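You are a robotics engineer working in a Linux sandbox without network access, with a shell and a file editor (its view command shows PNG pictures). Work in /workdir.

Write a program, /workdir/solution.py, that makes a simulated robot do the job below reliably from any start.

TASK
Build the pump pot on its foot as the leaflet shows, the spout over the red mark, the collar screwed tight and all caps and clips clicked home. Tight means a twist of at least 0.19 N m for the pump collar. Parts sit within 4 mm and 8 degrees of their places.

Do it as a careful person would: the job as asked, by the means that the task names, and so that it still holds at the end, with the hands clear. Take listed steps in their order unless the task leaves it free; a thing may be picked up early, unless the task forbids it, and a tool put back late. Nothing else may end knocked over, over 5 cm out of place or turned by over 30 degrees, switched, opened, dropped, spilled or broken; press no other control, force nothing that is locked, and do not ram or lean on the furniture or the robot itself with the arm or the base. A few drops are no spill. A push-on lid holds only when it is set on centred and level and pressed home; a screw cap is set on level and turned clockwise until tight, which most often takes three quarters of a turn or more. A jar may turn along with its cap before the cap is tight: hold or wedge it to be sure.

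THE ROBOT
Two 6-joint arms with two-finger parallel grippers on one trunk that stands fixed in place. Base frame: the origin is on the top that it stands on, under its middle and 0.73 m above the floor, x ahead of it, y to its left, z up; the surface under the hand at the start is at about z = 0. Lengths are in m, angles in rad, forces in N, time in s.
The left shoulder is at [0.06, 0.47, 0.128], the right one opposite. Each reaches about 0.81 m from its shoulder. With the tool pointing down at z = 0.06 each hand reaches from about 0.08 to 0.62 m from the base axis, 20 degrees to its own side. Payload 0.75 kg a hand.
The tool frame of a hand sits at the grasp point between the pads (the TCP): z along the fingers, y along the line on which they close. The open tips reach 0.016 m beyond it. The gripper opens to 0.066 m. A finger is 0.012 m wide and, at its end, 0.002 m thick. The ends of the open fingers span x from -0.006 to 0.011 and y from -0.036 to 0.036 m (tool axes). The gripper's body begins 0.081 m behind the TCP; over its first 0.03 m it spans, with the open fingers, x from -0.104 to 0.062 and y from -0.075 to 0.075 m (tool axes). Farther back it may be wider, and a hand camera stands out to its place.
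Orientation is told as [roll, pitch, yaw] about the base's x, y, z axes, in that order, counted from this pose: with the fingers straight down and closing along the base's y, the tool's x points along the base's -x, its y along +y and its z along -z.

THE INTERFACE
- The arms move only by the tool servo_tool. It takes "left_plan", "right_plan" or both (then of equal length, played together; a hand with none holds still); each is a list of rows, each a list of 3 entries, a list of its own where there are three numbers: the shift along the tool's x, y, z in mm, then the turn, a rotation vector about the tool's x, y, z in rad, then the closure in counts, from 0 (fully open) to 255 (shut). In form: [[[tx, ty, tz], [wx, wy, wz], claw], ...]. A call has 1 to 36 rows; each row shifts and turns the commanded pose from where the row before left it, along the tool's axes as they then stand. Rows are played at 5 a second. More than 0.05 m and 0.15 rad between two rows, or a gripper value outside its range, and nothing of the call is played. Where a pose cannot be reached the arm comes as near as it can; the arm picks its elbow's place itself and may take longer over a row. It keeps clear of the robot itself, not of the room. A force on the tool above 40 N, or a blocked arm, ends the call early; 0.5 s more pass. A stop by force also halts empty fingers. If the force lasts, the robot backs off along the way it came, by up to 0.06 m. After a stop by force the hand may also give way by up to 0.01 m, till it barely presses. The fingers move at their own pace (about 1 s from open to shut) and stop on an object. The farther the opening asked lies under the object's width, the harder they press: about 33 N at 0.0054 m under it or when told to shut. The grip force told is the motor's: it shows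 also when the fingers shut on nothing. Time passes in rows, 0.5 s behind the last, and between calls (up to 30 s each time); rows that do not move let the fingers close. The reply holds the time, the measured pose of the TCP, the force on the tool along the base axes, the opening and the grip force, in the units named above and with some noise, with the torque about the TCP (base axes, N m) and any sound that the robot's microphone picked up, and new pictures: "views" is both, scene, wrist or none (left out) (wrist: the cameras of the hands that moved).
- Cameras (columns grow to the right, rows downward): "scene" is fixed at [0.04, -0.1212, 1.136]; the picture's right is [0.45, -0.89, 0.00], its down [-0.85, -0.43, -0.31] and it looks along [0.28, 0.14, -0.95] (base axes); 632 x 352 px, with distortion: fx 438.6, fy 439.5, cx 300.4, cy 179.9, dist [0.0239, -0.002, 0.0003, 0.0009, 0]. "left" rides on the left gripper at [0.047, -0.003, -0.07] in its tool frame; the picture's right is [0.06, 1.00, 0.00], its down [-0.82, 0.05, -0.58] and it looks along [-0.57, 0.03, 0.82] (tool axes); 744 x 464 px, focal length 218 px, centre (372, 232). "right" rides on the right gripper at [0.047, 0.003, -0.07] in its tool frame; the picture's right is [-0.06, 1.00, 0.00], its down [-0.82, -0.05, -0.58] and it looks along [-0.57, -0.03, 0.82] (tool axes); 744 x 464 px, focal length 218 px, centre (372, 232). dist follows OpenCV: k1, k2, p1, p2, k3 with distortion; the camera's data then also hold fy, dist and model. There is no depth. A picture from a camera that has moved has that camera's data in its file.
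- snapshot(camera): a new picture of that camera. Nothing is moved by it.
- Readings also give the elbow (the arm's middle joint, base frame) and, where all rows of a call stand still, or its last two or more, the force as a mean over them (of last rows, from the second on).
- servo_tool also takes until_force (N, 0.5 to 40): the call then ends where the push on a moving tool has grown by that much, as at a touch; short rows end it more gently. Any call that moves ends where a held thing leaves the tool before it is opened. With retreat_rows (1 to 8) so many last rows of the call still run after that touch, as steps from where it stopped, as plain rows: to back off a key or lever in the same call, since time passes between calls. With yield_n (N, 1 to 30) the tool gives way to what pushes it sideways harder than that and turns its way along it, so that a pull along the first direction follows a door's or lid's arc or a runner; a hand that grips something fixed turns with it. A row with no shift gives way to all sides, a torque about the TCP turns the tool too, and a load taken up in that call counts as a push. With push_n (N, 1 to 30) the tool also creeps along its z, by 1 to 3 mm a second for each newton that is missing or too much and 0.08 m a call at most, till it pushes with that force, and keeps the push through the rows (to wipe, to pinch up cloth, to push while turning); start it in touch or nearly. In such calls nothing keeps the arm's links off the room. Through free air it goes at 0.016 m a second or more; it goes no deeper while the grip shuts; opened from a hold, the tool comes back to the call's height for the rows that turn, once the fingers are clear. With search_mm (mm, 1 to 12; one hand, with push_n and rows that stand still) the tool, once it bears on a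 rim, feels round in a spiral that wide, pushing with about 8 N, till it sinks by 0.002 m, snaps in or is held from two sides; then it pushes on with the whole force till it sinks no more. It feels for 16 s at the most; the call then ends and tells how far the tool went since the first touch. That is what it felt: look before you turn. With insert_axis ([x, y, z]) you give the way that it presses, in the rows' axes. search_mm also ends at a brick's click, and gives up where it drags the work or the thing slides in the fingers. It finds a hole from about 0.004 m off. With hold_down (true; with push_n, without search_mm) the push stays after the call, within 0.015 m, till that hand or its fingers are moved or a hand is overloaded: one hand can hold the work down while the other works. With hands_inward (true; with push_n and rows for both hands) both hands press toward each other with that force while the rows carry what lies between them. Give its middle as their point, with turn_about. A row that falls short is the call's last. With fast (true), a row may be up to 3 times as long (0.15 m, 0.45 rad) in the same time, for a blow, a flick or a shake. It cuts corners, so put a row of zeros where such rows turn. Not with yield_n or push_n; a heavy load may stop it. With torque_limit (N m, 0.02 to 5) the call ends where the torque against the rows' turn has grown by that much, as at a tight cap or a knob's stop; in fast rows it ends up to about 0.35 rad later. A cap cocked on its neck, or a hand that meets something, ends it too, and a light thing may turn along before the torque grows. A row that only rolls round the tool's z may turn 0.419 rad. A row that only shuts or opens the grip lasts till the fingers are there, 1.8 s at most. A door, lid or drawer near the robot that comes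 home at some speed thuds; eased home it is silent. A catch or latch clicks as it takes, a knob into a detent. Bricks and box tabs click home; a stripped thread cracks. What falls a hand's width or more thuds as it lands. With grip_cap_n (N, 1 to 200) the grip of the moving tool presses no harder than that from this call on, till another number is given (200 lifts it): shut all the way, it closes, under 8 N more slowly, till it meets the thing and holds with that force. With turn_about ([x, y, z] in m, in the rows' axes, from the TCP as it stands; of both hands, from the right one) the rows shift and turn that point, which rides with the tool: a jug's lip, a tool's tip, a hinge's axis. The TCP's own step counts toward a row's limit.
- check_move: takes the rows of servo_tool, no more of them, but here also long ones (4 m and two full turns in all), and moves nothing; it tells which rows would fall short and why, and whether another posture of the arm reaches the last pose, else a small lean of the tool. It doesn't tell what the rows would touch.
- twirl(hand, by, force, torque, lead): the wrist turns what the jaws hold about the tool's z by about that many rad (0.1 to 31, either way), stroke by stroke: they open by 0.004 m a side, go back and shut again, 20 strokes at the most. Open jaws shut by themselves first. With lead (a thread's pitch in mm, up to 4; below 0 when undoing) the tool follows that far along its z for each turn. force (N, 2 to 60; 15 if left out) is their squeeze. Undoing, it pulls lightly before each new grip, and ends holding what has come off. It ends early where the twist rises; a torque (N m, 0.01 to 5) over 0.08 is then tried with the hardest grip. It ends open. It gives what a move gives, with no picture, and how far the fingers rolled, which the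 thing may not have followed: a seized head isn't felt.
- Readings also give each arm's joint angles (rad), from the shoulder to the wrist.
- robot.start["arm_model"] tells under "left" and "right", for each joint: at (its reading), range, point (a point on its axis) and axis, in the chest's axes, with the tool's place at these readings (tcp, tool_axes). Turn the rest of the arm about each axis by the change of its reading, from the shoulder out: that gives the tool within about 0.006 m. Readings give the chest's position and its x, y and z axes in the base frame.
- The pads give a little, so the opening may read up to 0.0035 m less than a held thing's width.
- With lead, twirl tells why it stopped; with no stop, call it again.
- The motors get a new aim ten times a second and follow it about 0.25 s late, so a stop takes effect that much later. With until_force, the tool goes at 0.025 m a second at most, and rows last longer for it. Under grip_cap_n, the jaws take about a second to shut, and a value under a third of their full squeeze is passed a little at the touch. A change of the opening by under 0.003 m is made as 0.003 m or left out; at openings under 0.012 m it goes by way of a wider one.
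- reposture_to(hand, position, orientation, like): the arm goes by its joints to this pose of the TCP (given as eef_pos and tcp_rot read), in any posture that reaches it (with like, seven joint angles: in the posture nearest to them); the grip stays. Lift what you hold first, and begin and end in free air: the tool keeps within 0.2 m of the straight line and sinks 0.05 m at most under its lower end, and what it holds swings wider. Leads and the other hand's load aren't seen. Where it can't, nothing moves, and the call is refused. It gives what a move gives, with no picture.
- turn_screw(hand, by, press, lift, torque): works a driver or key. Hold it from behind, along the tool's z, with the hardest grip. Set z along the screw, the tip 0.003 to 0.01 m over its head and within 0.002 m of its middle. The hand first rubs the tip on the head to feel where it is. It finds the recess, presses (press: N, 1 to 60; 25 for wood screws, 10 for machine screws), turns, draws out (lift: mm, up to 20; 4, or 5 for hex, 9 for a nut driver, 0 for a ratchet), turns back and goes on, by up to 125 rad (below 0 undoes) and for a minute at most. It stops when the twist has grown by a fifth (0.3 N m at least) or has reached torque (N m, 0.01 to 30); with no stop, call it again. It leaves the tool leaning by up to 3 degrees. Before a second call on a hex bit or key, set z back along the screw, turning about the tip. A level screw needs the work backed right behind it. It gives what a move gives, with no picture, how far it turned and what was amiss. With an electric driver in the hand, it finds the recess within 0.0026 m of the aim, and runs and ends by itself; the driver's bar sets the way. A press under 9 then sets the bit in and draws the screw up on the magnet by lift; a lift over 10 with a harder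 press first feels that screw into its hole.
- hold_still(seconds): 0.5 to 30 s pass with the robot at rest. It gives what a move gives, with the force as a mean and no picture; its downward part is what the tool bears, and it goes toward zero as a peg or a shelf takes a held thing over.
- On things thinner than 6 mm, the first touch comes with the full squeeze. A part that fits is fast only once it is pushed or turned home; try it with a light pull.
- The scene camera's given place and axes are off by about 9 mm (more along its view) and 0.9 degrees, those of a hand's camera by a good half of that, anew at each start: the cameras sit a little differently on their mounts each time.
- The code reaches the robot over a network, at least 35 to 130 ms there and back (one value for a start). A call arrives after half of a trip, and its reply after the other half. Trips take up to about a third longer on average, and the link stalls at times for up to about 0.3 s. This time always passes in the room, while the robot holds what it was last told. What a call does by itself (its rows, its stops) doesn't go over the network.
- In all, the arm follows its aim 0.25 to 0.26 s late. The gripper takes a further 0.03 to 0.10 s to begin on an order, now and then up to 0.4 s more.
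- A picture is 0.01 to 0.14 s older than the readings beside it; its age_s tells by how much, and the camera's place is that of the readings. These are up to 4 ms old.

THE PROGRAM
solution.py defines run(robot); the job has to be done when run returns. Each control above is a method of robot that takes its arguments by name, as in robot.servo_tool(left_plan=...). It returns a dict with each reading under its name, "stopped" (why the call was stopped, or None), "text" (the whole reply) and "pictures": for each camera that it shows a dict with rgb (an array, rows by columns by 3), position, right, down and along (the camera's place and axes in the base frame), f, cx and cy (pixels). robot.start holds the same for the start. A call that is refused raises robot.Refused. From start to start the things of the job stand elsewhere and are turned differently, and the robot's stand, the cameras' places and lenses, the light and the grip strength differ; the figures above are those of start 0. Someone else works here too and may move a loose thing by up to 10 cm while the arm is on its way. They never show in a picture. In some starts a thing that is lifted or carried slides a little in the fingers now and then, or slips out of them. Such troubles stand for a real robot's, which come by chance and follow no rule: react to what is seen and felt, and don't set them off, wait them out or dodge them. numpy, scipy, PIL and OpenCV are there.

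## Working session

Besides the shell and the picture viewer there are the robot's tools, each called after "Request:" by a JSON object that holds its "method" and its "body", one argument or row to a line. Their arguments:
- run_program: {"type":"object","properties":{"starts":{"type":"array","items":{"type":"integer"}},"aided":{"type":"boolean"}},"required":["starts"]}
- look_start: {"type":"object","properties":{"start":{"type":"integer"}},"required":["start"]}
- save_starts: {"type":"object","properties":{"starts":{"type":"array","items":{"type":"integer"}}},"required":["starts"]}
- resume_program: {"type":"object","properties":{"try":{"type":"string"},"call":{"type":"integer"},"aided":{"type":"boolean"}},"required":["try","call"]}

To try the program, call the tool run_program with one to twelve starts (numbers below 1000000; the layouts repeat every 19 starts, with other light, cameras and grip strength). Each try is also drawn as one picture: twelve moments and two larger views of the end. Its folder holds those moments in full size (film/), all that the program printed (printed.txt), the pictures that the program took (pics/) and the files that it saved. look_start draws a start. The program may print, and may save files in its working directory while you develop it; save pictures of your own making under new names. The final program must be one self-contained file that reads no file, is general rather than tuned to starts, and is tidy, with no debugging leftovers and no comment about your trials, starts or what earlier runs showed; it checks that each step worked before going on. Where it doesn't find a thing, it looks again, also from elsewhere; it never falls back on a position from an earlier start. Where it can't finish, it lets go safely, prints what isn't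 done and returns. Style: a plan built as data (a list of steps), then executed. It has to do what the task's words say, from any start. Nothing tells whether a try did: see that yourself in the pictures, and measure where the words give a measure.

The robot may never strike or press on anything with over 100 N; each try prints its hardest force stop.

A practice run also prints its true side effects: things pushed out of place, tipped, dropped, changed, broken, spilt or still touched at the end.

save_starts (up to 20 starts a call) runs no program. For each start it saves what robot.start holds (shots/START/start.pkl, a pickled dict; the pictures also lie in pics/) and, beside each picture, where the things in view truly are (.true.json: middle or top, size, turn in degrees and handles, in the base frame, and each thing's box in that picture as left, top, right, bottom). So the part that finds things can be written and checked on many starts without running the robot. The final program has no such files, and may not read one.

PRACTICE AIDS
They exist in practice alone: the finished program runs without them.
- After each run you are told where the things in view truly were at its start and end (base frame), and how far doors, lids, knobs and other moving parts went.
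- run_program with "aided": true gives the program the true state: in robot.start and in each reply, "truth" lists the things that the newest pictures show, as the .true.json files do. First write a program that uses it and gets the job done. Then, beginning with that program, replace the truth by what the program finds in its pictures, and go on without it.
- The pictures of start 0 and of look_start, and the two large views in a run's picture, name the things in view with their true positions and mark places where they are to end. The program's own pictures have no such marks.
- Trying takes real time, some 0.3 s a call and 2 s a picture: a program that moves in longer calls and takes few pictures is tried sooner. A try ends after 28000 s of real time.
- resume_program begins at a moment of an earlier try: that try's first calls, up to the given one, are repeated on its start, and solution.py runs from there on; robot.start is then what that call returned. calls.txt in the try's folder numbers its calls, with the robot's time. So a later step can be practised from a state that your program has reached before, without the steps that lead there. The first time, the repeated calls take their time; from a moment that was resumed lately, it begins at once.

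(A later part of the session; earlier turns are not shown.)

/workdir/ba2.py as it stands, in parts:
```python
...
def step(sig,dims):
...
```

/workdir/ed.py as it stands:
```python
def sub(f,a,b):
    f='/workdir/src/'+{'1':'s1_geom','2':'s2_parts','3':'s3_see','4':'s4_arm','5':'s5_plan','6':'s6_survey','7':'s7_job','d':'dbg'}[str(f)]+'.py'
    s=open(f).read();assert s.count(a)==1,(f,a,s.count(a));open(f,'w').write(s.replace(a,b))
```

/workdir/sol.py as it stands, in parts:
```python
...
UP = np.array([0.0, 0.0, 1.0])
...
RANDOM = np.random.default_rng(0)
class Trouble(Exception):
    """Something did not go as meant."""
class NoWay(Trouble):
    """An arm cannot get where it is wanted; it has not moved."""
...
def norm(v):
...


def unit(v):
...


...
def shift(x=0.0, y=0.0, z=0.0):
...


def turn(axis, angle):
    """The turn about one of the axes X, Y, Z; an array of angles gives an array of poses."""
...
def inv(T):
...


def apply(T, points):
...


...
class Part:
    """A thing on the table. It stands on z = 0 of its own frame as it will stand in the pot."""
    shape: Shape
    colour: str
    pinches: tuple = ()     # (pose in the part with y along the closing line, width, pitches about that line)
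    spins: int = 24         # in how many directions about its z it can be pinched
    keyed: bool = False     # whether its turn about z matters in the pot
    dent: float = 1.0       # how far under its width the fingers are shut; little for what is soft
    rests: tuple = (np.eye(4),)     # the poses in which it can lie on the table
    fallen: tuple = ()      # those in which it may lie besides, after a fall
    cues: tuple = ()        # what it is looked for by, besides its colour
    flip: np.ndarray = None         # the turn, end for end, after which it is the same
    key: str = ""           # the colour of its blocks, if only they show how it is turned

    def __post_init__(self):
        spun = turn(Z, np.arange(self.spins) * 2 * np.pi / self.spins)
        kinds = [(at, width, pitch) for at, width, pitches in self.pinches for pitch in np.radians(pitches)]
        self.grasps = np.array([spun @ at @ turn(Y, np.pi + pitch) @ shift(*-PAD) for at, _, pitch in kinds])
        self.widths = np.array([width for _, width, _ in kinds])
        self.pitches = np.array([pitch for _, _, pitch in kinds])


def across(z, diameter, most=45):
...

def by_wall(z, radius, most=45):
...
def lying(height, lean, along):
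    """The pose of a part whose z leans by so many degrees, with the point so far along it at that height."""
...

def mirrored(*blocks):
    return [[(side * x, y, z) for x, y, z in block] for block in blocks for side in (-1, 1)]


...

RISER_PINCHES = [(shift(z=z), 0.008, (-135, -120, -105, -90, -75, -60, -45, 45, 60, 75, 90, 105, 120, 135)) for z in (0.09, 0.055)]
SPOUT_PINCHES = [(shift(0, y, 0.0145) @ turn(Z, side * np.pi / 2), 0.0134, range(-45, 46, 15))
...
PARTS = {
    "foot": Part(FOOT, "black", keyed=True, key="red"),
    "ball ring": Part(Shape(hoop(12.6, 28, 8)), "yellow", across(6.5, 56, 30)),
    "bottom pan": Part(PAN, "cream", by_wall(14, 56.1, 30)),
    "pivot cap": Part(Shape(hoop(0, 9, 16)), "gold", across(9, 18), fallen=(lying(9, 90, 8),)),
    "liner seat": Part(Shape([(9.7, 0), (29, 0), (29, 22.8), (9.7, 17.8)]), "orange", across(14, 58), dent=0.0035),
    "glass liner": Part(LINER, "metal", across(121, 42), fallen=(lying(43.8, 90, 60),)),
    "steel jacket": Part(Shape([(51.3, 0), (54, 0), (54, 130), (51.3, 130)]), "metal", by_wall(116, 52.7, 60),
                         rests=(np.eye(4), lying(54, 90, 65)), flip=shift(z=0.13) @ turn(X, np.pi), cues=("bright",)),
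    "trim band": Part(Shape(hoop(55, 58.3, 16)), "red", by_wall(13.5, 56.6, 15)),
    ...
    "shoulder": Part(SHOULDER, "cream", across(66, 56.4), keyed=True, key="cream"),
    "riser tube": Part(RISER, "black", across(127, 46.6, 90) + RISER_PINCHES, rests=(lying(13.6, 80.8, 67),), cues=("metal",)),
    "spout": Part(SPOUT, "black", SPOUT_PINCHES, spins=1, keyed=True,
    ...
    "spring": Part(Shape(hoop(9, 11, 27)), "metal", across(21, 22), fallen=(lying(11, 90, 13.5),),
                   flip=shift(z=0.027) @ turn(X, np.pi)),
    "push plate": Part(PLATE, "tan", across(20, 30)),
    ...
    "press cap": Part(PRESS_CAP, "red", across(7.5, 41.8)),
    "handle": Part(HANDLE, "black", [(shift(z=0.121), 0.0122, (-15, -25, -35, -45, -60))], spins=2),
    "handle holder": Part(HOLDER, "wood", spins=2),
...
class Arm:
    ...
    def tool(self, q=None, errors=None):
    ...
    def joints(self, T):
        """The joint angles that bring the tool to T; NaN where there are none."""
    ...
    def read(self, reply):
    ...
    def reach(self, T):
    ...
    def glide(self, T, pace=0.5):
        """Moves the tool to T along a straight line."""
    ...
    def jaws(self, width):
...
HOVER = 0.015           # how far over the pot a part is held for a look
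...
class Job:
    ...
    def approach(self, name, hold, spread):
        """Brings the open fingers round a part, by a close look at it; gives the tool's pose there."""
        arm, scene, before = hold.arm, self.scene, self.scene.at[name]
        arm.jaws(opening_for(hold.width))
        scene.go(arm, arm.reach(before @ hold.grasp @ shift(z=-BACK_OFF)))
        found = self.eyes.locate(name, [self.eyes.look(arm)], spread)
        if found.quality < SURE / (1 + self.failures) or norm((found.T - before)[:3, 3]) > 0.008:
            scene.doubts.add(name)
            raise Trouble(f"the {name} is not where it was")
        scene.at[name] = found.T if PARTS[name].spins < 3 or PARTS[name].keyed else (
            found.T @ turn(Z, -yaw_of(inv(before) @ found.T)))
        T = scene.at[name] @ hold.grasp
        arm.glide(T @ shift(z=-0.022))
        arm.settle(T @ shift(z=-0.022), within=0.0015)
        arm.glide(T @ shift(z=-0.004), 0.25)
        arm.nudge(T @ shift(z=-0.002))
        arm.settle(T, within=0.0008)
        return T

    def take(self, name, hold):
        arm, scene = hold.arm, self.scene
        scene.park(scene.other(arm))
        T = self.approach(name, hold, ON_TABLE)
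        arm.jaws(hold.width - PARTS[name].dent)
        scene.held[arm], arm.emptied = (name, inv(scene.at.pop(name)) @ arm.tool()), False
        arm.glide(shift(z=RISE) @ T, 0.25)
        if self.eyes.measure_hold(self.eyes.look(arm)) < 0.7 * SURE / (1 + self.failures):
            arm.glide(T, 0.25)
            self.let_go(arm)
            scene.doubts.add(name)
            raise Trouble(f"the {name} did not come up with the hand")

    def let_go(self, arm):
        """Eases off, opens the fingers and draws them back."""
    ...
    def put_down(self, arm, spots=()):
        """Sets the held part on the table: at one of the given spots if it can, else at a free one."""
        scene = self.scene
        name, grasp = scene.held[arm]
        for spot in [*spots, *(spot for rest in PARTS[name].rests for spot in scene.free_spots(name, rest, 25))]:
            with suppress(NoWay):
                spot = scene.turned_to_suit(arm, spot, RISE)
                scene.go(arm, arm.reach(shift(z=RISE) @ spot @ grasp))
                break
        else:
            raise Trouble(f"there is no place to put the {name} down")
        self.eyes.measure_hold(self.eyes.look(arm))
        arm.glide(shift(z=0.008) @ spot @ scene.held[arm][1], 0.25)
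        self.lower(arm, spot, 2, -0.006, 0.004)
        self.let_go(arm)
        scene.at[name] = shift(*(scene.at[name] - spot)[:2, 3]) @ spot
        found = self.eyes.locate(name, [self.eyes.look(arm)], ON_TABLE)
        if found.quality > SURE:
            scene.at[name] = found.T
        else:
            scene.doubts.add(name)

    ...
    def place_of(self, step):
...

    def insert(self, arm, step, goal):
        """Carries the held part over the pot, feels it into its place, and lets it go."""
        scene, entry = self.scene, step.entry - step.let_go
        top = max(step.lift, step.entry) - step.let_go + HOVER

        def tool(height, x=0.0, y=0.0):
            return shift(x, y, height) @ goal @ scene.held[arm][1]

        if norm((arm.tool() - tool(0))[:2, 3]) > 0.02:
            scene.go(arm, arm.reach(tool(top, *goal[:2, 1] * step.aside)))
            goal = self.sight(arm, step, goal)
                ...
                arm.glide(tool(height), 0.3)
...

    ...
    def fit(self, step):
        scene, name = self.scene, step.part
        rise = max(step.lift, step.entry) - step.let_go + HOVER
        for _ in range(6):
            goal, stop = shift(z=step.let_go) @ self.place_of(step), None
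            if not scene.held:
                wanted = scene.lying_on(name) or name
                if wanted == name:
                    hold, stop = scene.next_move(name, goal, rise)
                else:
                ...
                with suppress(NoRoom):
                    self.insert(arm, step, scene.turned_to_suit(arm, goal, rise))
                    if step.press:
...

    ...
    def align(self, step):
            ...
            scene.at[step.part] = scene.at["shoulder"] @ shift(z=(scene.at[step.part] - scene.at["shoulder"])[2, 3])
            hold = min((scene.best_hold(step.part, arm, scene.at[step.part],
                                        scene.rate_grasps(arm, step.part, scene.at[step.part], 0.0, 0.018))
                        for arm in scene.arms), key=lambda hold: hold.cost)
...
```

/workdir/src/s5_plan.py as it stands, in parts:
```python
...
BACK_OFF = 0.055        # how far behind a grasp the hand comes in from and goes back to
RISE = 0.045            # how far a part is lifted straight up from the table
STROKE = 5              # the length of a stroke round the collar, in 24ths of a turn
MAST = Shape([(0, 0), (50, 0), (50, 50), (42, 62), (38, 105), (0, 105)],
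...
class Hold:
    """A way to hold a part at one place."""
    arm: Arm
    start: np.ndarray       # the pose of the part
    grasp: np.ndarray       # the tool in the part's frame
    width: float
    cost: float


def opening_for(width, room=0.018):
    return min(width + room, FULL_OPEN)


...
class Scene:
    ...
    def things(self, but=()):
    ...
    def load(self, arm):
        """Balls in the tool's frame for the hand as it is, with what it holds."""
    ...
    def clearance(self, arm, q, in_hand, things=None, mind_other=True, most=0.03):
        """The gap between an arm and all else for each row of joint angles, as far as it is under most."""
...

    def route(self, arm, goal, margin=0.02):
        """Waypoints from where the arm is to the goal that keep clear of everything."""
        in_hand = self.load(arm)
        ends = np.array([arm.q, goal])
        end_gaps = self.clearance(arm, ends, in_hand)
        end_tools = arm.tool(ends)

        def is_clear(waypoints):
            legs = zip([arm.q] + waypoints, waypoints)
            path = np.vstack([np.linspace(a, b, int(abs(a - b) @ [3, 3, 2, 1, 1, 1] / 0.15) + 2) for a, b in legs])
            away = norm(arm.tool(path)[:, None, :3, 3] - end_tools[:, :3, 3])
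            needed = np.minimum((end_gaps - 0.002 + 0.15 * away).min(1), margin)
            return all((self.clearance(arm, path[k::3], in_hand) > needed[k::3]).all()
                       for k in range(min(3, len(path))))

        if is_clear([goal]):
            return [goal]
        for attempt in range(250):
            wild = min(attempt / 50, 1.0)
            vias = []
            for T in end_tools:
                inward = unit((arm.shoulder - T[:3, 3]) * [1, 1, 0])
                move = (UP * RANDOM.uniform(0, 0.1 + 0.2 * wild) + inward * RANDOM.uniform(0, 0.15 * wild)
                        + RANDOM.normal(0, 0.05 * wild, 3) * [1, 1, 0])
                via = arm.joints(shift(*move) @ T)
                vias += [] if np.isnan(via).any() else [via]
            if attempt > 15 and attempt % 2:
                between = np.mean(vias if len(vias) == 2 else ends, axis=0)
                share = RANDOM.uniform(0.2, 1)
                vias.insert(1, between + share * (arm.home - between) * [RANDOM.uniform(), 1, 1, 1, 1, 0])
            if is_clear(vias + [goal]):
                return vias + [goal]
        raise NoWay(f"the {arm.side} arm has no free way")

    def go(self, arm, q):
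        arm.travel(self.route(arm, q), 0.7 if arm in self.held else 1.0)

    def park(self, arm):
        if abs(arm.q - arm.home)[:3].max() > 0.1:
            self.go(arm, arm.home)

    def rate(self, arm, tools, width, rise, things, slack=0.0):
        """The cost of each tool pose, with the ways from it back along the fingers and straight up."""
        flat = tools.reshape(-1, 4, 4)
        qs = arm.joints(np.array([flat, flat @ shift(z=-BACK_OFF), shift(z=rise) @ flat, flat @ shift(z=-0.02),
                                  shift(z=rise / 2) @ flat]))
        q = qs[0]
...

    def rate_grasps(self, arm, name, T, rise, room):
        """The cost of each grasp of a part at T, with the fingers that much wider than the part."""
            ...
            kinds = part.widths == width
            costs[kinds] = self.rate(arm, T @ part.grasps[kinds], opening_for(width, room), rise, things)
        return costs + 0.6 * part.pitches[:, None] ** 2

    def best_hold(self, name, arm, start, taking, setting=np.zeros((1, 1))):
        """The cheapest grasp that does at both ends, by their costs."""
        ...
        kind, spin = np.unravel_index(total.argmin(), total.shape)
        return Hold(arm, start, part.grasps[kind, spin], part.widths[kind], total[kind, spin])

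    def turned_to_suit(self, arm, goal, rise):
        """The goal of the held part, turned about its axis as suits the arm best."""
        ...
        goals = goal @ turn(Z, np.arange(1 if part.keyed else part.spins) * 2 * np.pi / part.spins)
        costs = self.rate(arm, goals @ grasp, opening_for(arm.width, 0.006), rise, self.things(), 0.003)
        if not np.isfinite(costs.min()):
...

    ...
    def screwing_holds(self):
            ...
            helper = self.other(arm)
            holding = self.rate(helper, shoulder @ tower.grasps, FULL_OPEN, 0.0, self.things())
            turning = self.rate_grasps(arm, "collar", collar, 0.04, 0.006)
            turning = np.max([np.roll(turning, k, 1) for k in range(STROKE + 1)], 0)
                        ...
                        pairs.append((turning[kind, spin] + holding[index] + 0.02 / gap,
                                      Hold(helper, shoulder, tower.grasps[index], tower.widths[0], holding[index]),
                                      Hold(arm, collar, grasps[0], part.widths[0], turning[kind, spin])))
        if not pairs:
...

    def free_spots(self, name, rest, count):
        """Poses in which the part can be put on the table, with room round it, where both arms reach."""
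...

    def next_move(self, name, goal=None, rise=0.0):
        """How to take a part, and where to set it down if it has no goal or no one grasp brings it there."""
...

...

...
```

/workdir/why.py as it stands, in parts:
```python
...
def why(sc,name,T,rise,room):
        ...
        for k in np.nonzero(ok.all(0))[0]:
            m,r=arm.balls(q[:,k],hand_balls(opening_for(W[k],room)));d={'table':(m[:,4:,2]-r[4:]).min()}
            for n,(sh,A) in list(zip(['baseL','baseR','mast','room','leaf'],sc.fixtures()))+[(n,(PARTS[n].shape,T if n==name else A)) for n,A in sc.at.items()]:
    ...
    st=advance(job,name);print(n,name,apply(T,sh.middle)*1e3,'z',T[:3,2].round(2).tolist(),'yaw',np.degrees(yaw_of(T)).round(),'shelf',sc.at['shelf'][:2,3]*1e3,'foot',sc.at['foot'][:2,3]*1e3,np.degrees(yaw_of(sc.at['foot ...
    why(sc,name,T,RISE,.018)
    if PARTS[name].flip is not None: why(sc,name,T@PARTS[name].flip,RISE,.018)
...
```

```bash
cd /workdir && cat > e.py <<'EOF'
from ed import sub
import re
s=open('src/s5_plan.py').read()
a=s.index('    def route(self');b=s.index('    def go(self')
s=s[:a]+'''    def route(self, arm, goal, margin=0.02):
        """Waypoints from where the arm is to the goal that keep clear of everything: ways grow from both ends."""
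        in_hand = self.load(arm)
        ends = np.array([arm.q, goal])
        end_gaps, end_tools = self.clearance(arm, ends, in_hand), arm.tool(ends)

        def is_clear(a, b):
            path = np.linspace(a, b, int(abs(a - b) @ [3, 3, 2, 1, 1, 1] / 0.15) + 3)
            away = norm(arm.tool(path)[:, None, :3, 3] - end_tools[:, :3, 3])
            needed = np.minimum((end_gaps - 0.002 + 0.15 * away).min(1), margin)
            return all((self.clearance(arm, path[k::3], in_hand) > needed[k::3]).all() for k in range(3))

        if is_clear(*ends):
            return [goal]
        ways = [[arm.q]], [[goal]]
        for attempt in range(800):
            wild, (own, others) = min(attempt / 60, 1.0), ways[::1 if attempt % 2 else -1]
            way = own[RANDOM.integers(len(own))]
            T = arm.tool(way[-1])
            move = (UP * RANDOM.uniform(0, 0.12) + RANDOM.normal(0, 0.05 * wild, 3)
                    + unit((arm.shoulder - T[:3, 3]) * [1, 1, 0]) * RANDOM.uniform(0, 0.1 * wild))
            via = arm.joints(shift(*move * RANDOM.uniform(0.3, 1.2)) @ T)
            if RANDOM.uniform() < 0.4 * wild:
                toward = arm.home if RANDOM.uniform() < 0.5 else others[0][0]
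                via = way[-1] + (toward - way[-1]) * RANDOM.uniform(0, 1, 6) * RANDOM.uniform(0.2, 1)
            if np.isnan(via).any() or not is_clear(way[-1], via):
                continue
            own.append(way + [via])
            for other in sorted(others, key=lambda other: norm(other[-1] - via))[:2]:
                if is_clear(via, other[-1]):
                    path = (own[-1] + other[::-1])[::1 if attempt % 2 else -1]
                    for k in range(len(path) - 2, 0, -1):
                        if is_clear(path[k - 1], path[k + 1]):
                            del path[k]
                    return path[1:]
        raise NoWay(f"the {arm.side} arm has no free way")

    def way_out(self, arm):
        """Where the hand has most room to go with what it has just picked up: straight up, or back as it came."""
        T, back = arm.tool(), -arm.tool()[:3, 2]
        moves = [unit(UP + back * share) * 0.035 for share in (0, 1, 4)]
        qs = [arm.joints(np.array([shift(*move * share) @ T for share in (0.4, 0.7, 1)])) for move in moves]
        gaps = [-1 if np.isnan(q).any() else self.clearance(arm, q, self.load(arm), most=0.015).sum() for q in qs]
        return shift(*moves[np.argmax(gaps)]) @ T

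'''+s[b:]
a=s.index('    def next_move(self')
s=s[:a]+'''    def next_move(self, name, goal=None, way=None):
        """How to take a part, and where to set it down if it has no goal or no one grasp brings it there."""
        part, starts, stages = PARTS[name], [], []
        for alike in (np.eye(4),) + part.alike:
            room = ROOMY + 2 * norm((alike - np.eye(4))[:2] @ [0, 0, part.shape.high[2], 1])
            starts += [(arm, alike, room, self.rate_grasps(arm, name, self.at[name], alike[:3, 2] * alike[2, 2] * part.rise
                                                           if part.rise > LIFT else UP * LIFT, room, alike)
                        + 40 * (room - ROOMY)) for arm in self.arms]

        def best_of_stages(starts):
            return min(((hold.cost * (1 if stop is None else 0.5) + further, hold, stop)
                        for arm, alike, room, first in starts for stop, costs, further in stages
                        for hold in [self.best_hold(name, arm, first, costs[arm], alike, room)]),
                       key=lambda move: move[0], default=(np.inf, None, None))

        if goal is not None:
            stages.append((None, {arm: self.rate_grasps(arm, name, goal, way, 0.008) + part.weak for arm in self.arms}, 0))
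        for good_enough in (4.5, 12, 1e9):
            for rest in part.rests:
                for spot in self.free_spots(name, rest, 16) if best_of_stages(starts)[0] > good_enough else []:
                    there = {arm: self.rate_grasps(arm, name, spot, UP * RISE, ROOMY) for arm in self.arms}
                    onward = best_of_stages([(arm, np.eye(4), ROOMY, there[arm]) for arm in self.arms])[0]
                    if goal is None or np.isfinite(onward):
                        stages.append((spot, there, 1 + (0 if goal is None else onward)))
        cost, hold, stop = best_of_stages(starts)
        if not np.isfinite(cost):
            raise Trouble(f"no hand can take the {name}")
        return hold, stop
'''
open('src/s5_plan.py','w').write(s)
sub(5,'''    start: np.ndarray       # the pose of the part
    grasp: np.ndarray       # the tool in the part's frame
    width: float
    cost: float
''','''    grasp: np.ndarray       # the tool in the part's frame
    width: float
    cost: float
    alike: np.ndarray       # the part as the hand takes it, in the frame of the part as it lies
    room: float             # how much wider than the part the fingers come in
''')
sub(5,'''def opening_for(width, room=0.018):''','''def opening_for(width, room):''')
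sub(5,'''RISE = 0.045            # how far a part is lifted straight up from the table
''','''RISE = 0.04             # from how high a part is set down on the table
ROOMY = 0.016           # how much wider than a part the fingers come in
''')
sub(5,'''    def rate(self, arm, tools, width, rise, things, slack=0.0):
        """The cost of each tool pose, with the ways from it back along the fingers and straight up."""''','''    def rate(self, arm, tools, width, way, things, slack=0.0):
        """The cost of each tool pose, with the ways from it back along the fingers and by the given shift."""''')
sub(5,'''shift(z=rise) @ flat, flat @ shift(z=-0.02),
                                  shift(z=rise / 2) @ flat]))''','''shift(*way) @ flat, flat @ shift(z=-0.02),
                                  shift(z=way[2] / 2) @ flat]))''')
sub(5,'''    def rate_grasps(self, arm, name, T, rise, room):''','''    def rate_grasps(self, arm, name, T, way, room, alike=np.eye(4)):''')
sub(5,'''T @ part.grasps[kinds], opening_for(width, room), rise, things)''','''T @ alike @ part.grasps[kinds], opening_for(width, room), way, things)''')
sub(5,'''return costs + 0.6 * part.pitches[:, None] ** 2''','''return costs + 0.6 * part.slants[:, None] ** 2''')
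sub(5,'''    def best_hold(self, name, arm, start, taking, setting=np.zeros((1, 1))):''','''    def best_hold(self, name, arm, taking, setting=np.zeros((1, 1)), alike=np.eye(4), room=ROOMY):''')
sub(5,'''Hold(arm, start, part.grasps[kind, spin], part.widths[kind], total[kind, spin])''','''Hold(arm, part.grasps[kind, spin], part.widths[kind], total[kind, spin], alike, room)''')
sub(5,'''    def turned_to_suit(self, arm, goal, rise):''','''    def turned_to_suit(self, arm, goal, way):''')
sub(5,'''opening_for(arm.width, 0.006), rise,''','''opening_for(arm.width, 0.006), way,''')
sub(5,'''FULL_OPEN, 0.0, self.things())''','''FULL_OPEN, UP * 0, self.things())''')
sub(5,'''"collar", collar, 0.04, 0.006)''','''"collar", collar, UP * 0.02, 0.006)''')
sub(5,'''Hold(helper, shoulder, tower.grasps[index], tower.widths[0], holding[index]),
                                      Hold(arm, collar, grasps[0], part.widths[0], turning[kind, spin])))''','''Hold(helper, tower.grasps[index], tower.widths[0], 0, np.eye(4), ROOMY),
                                      Hold(arm, grasps[0], part.widths[0], 0, np.eye(4), ROOMY)))''')
sub(5,'''            room = ROOMY + 2 * norm((alike - np.eye(4))[:2] @ [0, 0, part.shape.high[2], 1])
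            starts += [(arm, alike, room, self.rate_grasps(arm, name, self.at[name], alike[:3, 2] * alike[2, 2] * part.rise
                                                           if part.rise > LIFT else UP * LIFT, room, alike)
                        + 40 * (room - ROOMY)) for arm in self.arms]
''','''            room = ROOMY + 2 * norm(apply(alike, UP * part.shape.high[2])[:2])
            starts += [(arm, alike, room, 40 * (room - ROOMY)
                        + self.rate_grasps(arm, name, self.at[name], UP * part.rise, room, alike)) for arm in self.arms]
''')
# parts
sub(2,'''    flip: np.ndarray = None         # the turn, end for end, after which it is the same
''','''    alike: tuple = ()       # other poses that it can be taken in: end for end, or leant over by the closing fingers
    rise: float = 0.012     # how far it is lifted straight up
    weak_pinches: tuple = ()        # those that only do to move it to a better place
''')
sub(2,'''for at, width, pitches in self.pinches for pitch in np.radians(pitches)]''','''for at, width, pitches in [*self.pinches, *self.weak_pinches]
                 for pitch in np.radians(pitches)]''')
sub(2,'''        self.pitches = np.array([pitch for _, _, pitch in kinds])
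''','''        self.slants = np.array([pitch for _, _, pitch in kinds])
        self.weak = np.where(np.arange(len(kinds)) < sum(len(pinch[2]) for pinch in self.pinches), 0, np.inf)[:, None]
''')
sub(2,'''by_wall(116, 52.7, 60),
                         rests=(np.eye(4), lying(54, 90, 65)), flip=shift(z=0.13) @ turn(X, np.pi), cues=("bright",)),''','''by_wall(116, 52.7, 30),
                         rests=(np.eye(4), lying(54, 90, 65)), alike=end_for_end(130), cues=("bright",),
                         weak_pinches=JACKET_PINCHES),''')
sub(2,'''flip=shift(z=0.027) @ turn(X, np.pi)),''','''alike=end_for_end(27)),''')
sub(2,'''across(127, 46.6, 90) + RISER_PINCHES, rests''','''across(127, 46.6, 90), weak_pinches=RISER_PINCHES, rests''')
sub(2,'''def mirrored(''','''def end_for_end(height):
    return (shift(z=height / 1000) @ turn(X, np.pi),)


def mirrored(''')
sub(2,'''RISER_PINCHES = [''','''JACKET_PINCHES = [(shift(-way * aside, side * 0.0527, z), 0.003, [way * pitch]) for way in (-1, 1) for side in (-1, 1)
                  for aside, z, pitch in ((0.004, 0.122, 38), (0.007, 0.126, 47), (0.008, 0.1285, 55))]
RISER_PINCHES = [''')
sub(2,'''[(shift(z=0.121), 0.0122, (-15, -25, -35, -45, -60))], spins=2),''','''[(shift(z=0.123), 0.0122, (-15, -22, -30, -37, -45, -52, -60))], spins=2, rise=0.034,
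                   alike=tuple(shift(z=0.013) @ turn(X, lean) @ shift(z=-0.013) for lean in (-0.11, 0.11))),''')
# job
sub(7,'''        arm.jaws(opening_for(hold.width))
        scene.go(arm, arm.reach(before @ hold.grasp @ shift(z=-BACK_OFF)))''','''        arm.jaws(opening_for(hold.width, hold.room))
        scene.go(arm, arm.reach(before @ hold.alike @ hold.grasp @ shift(z=-BACK_OFF)))''')
sub(7,'''        T = scene.at[name] @ hold.grasp
''','''        T = scene.at[name] @ hold.alike @ hold.grasp
''')
sub(7,'''inv(scene.at.pop(name)) @ arm.tool()), False
        arm.glide(shift(z=RISE) @ T, 0.25)
''','''inv(scene.at.pop(name) @ hold.alike) @ arm.tool()), False
        arm.glide(shift(z=PARTS[name].rise) @ T, 0.2)
        arm.glide(scene.way_out(arm), 0.25)
''')
sub(7,'''            arm.glide(T, 0.25)
            self.let_go(arm)''','''            arm.glide(shift(z=PARTS[name].rise) @ T, 0.25)
            arm.glide(T, 0.2)
            self.let_go(arm)''')
sub(7,'''turned_to_suit(arm, spot, RISE)''','''turned_to_suit(arm, spot, UP * RISE)''')
sub(7,'''        rise = max(step.lift, step.entry) - step.let_go + HOVER
        for _ in range(6):
            goal, stop = shift(z=step.let_go) @ self.place_of(step), None
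''','''        for _ in range(6):
            goal, stop = shift(z=step.let_go) @ self.place_of(step), None
            way = goal[:3, 1] * step.aside + UP * (max(step.lift, step.entry) - step.let_go + HOVER)
''')
sub(7,'''scene.next_move(name, goal, rise)''','''scene.next_move(name, goal, way)''')
sub(7,'''self.insert(arm, step, scene.turned_to_suit(arm, goal, rise))''','''self.insert(arm, step, scene.turned_to_suit(arm, goal, way), way)''')
sub(7,'''    def insert(self, arm, step, goal):''','''    def insert(self, arm, step, goal, way):''')
sub(7,'''        scene, entry = self.scene, step.entry - step.let_go
        top = max(step.lift, step.entry) - step.let_go + HOVER
''','''        scene, entry, top = self.scene, step.entry - step.let_go, way[2]
''')
sub(7,'''tool(top, *goal[:2, 1] * step.aside)''','''tool(top, *way[:2])''')
sub(7,'''scene.best_hold(step.part, arm, scene.at[step.part],
                                        scene.rate_grasps(arm, step.part, scene.at[step.part], 0.0, 0.018))''','''scene.best_hold(step.part, arm, scene.rate_grasps(arm, step.part, scene.at[step.part], UP * 0, ROOMY))''')
EOF
python e.py; sed -i 's/part.pitches/part.slants/; s/opening_for(W\[k\],room)/opening_for(W[k],room)/; s/why(sc,name,T,RISE,.018)/why(sc,name,T,PARTS[name].rise,ROOMY)/; s/    if PARTS\[name\].flip is not None: .*/    for al in PARTS[name].alike: why(sc,name,T@al,PARTS[name].rise,ROOMY)/' why.py
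cat src/s[0-9]*.py src/dbg.py > sol.py; export OMP_NUM_THREADS=1; (timeout 560 python kin.py 2 4 6 8 10 12 14 16 18 0 > o1.txt 2>&1 &); timeout 540 python kin.py 5 13 3 7 9 11 15 17 1 > o2.txt 2>&1; sleep 20; cat o1.txt o2.txt | grep -v "OK  f0 \[\('[lr] [0-3]\.. p[0-9]*'\)\?\]" | uniq | cut -c1-150
```

```text
2 6 steel jacket OK  f0 ['l 2.5 p38', 'l 1.3 p0'] gap 13 t284 cpu 6.8
2 8 neck seal    OK  f0 ['r 1.4 p0', 'l 1.7 p0'] gap 7 t412 cpu 2.8
2 11 spout        OK  f0 ['r 3.4 p38', 'r 1.5 p15'] gap 2 t599 cpu 1.8
2 13 spring       OK  f0 ['r 3.4 p45', 'l 1.2 p15'] gap -1 t733 cpu 4.6
4 10 riser tube   OK  f0 ['r 4.1 p90', 'l 2.5 p45'] gap 10 t468 cpu 6.7
4 11 spout        OK  f0 ['l 1.7 p90', 'r 3.0 p38', 'l 1.3 p15'] gap 2 t605 cpu 6.0
6 11 spout        OK  f0 ['r 2.9 p38', 'l 1.4 p15'] gap 2 t495 cpu 2.1
8 6 steel jacket OK  f0 ['l 4.2 p30'] gap 23 t237 cpu 0.6
8 10 riser tube   OK  f0 ['r 5.1 p90', 'l 2.7 p45'] gap 6 t474 cpu 7.6
8 11 spout        OK  f0 ['r 1.8 p90', 'l 2.7 p38', 'r 1.4 p15'] gap 2 t616 cpu 5.4
8 18 handle       OK  f0 ['r 2.7 p37', 'l 3.3 p60'] gap 12 t1130 cpu 3.1
10 1 ball ring    OK  f0 ['riser tube r 1.9 p30', 'r 1.6 p0'] gap 8 t72 cpu 6.0
10 11 spout        OK  f0 ['l 3.2 p38', 'r 1.7 p15'] gap 2 t550 cpu 2.0
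12 11 spout        OK  f0 ['l 1.5 p90', 'l 3.1 p38', 'l 1.4 p0'] gap 2 t553 cpu 6.0
12 18 handle       OK  f0 ['l 5.4 p45'] gap 16 t1037 cpu 4.3
14 6 steel jacket OK  f0 ['l 2.3 p47', 'l 1.6 p15'] gap 3 t262 cpu 6.8
fit spout: no hand can take the spout
5 11 spout        FAIL f4 [] gap 9000 t435 cpu 37.4
13 6 steel jacket OK  f0 ['l 3.5 p55', 'r 1.5 p15'] gap 13 t277 cpu 7.7
13 11 spout        OK  f0 ['r 2.5 p90', 'l 1.6 p90', 'l 2.8 p38', 'r 1.6 p0'] gap 2 t632 cpu 8.0
3 10 riser tube   OK  f0 ['r 4.3 p75', 'l 2.5 p45'] gap 9 t447 cpu 7.3
3 11 spout        OK  f0 ['r 3.0 p45', 'l 1.5 p0'] gap 2 t534 cpu 2.2
7 8 neck seal    OK  f0 ['r 1.4 p0', 'l 1.7 p0'] gap 8 t368 cpu 4.3
7 11 spout        OK  f0 ['l 3.1 p38', 'l 1.2 p15'] gap 2 t540 cpu 1.9
7 13 spring       OK  f0 ['r 0.9 p15', 'l 1.2 p15'] gap 22 t668 cpu 5.2
7 15 collar       OK  f0 ['r 1.2 p0', 'l 1.3 p0'] gap 21 t792 cpu 3.9
7 17 press cap    OK  f0 ['r 1.6 p15', 'l 1.4 p0'] gap 15 t1077 cpu 5.1
9 10 riser tube   OK  f0 ['l 2.7 p60', 'l 2.3 p45'] gap 7 t455 cpu 7.4
9 11 spout        OK  f0 ['r 2.9 p38', 'l 1.4 p0'] gap 2 t550 cpu 1.9
9 15 collar       OK  f0 ['r 1.2 p0', 'l 1.4 p15'] gap 22 t767 cpu 4.0
11 6 steel jacket OK  f0 ['l 2.4 p47', 'r 2.0 p30'] gap 4 t281 cpu 8.3
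11 11 spout        OK  f0 ['r 1.7 p90', 'r 3.2 p38', 'r 1.4 p15'] gap 2 t588 cpu 4.3
15 10 riser tube   OK  f0 ['l 3.1 p60', 'l 2.5 p45'] gap 20 t481 cpu 6.0
15 11 spout        OK  f0 ['r 3.5 p90', 'l 3.1 p38', 'r 1.9 p15'] gap 2 t635 cpu 5.1
17 6 steel jacket OK  f0 ['l 4.4 p30'] gap 22 t245 cpu 0.8
17 11 spout        OK  f0 ['l 2.1 p90', 'l 2.9 p38', 'r 1.8 p15'] gap 2 t561 cpu 5.6
1 11 spout        OK  f0 ['r 2.8 p38', 'l 1.4 p0'] gap 2 t512 cpu 2.4
```

```bash
cd /workdir; ls; wc -l src/*.py
```

```text
arm0.py
arm1.py
ba1.py
ba2.py
base.py
cal1.py
dev.py
e.py
ed.py
ex0.py
ex1.py
ex2.py
ex3.py
ex3b.py
ex4.py
ex5.py
kin.py
leafposes.py
lg
log.txt
m1.py
m_survey.py
mk
o1.txt
o2.txt
o3.txt
o4.txt
pf.py
pics
plan1.py
plan_leaf.py
plot.py
rect.py
runs
sh.py
shapes1.py
shapes2.py
shots
sol.py
solution.py
src
src_bak1
start0
sv.py
t.py
t2.py
t3.py
t4.py
t5.py
t6.py
t7.py
v
vis1.py
vw.py
why.py
  101 src/dbg.py
  214 src/s1_geom.py
  126 src/s2_parts.py
  188 src/s3_see.py
  199 src/s4_arm.py
  272 src/s5_plan.py
  386 src/s6_survey.py
  362 src/s7_job.py
 1848 total
```

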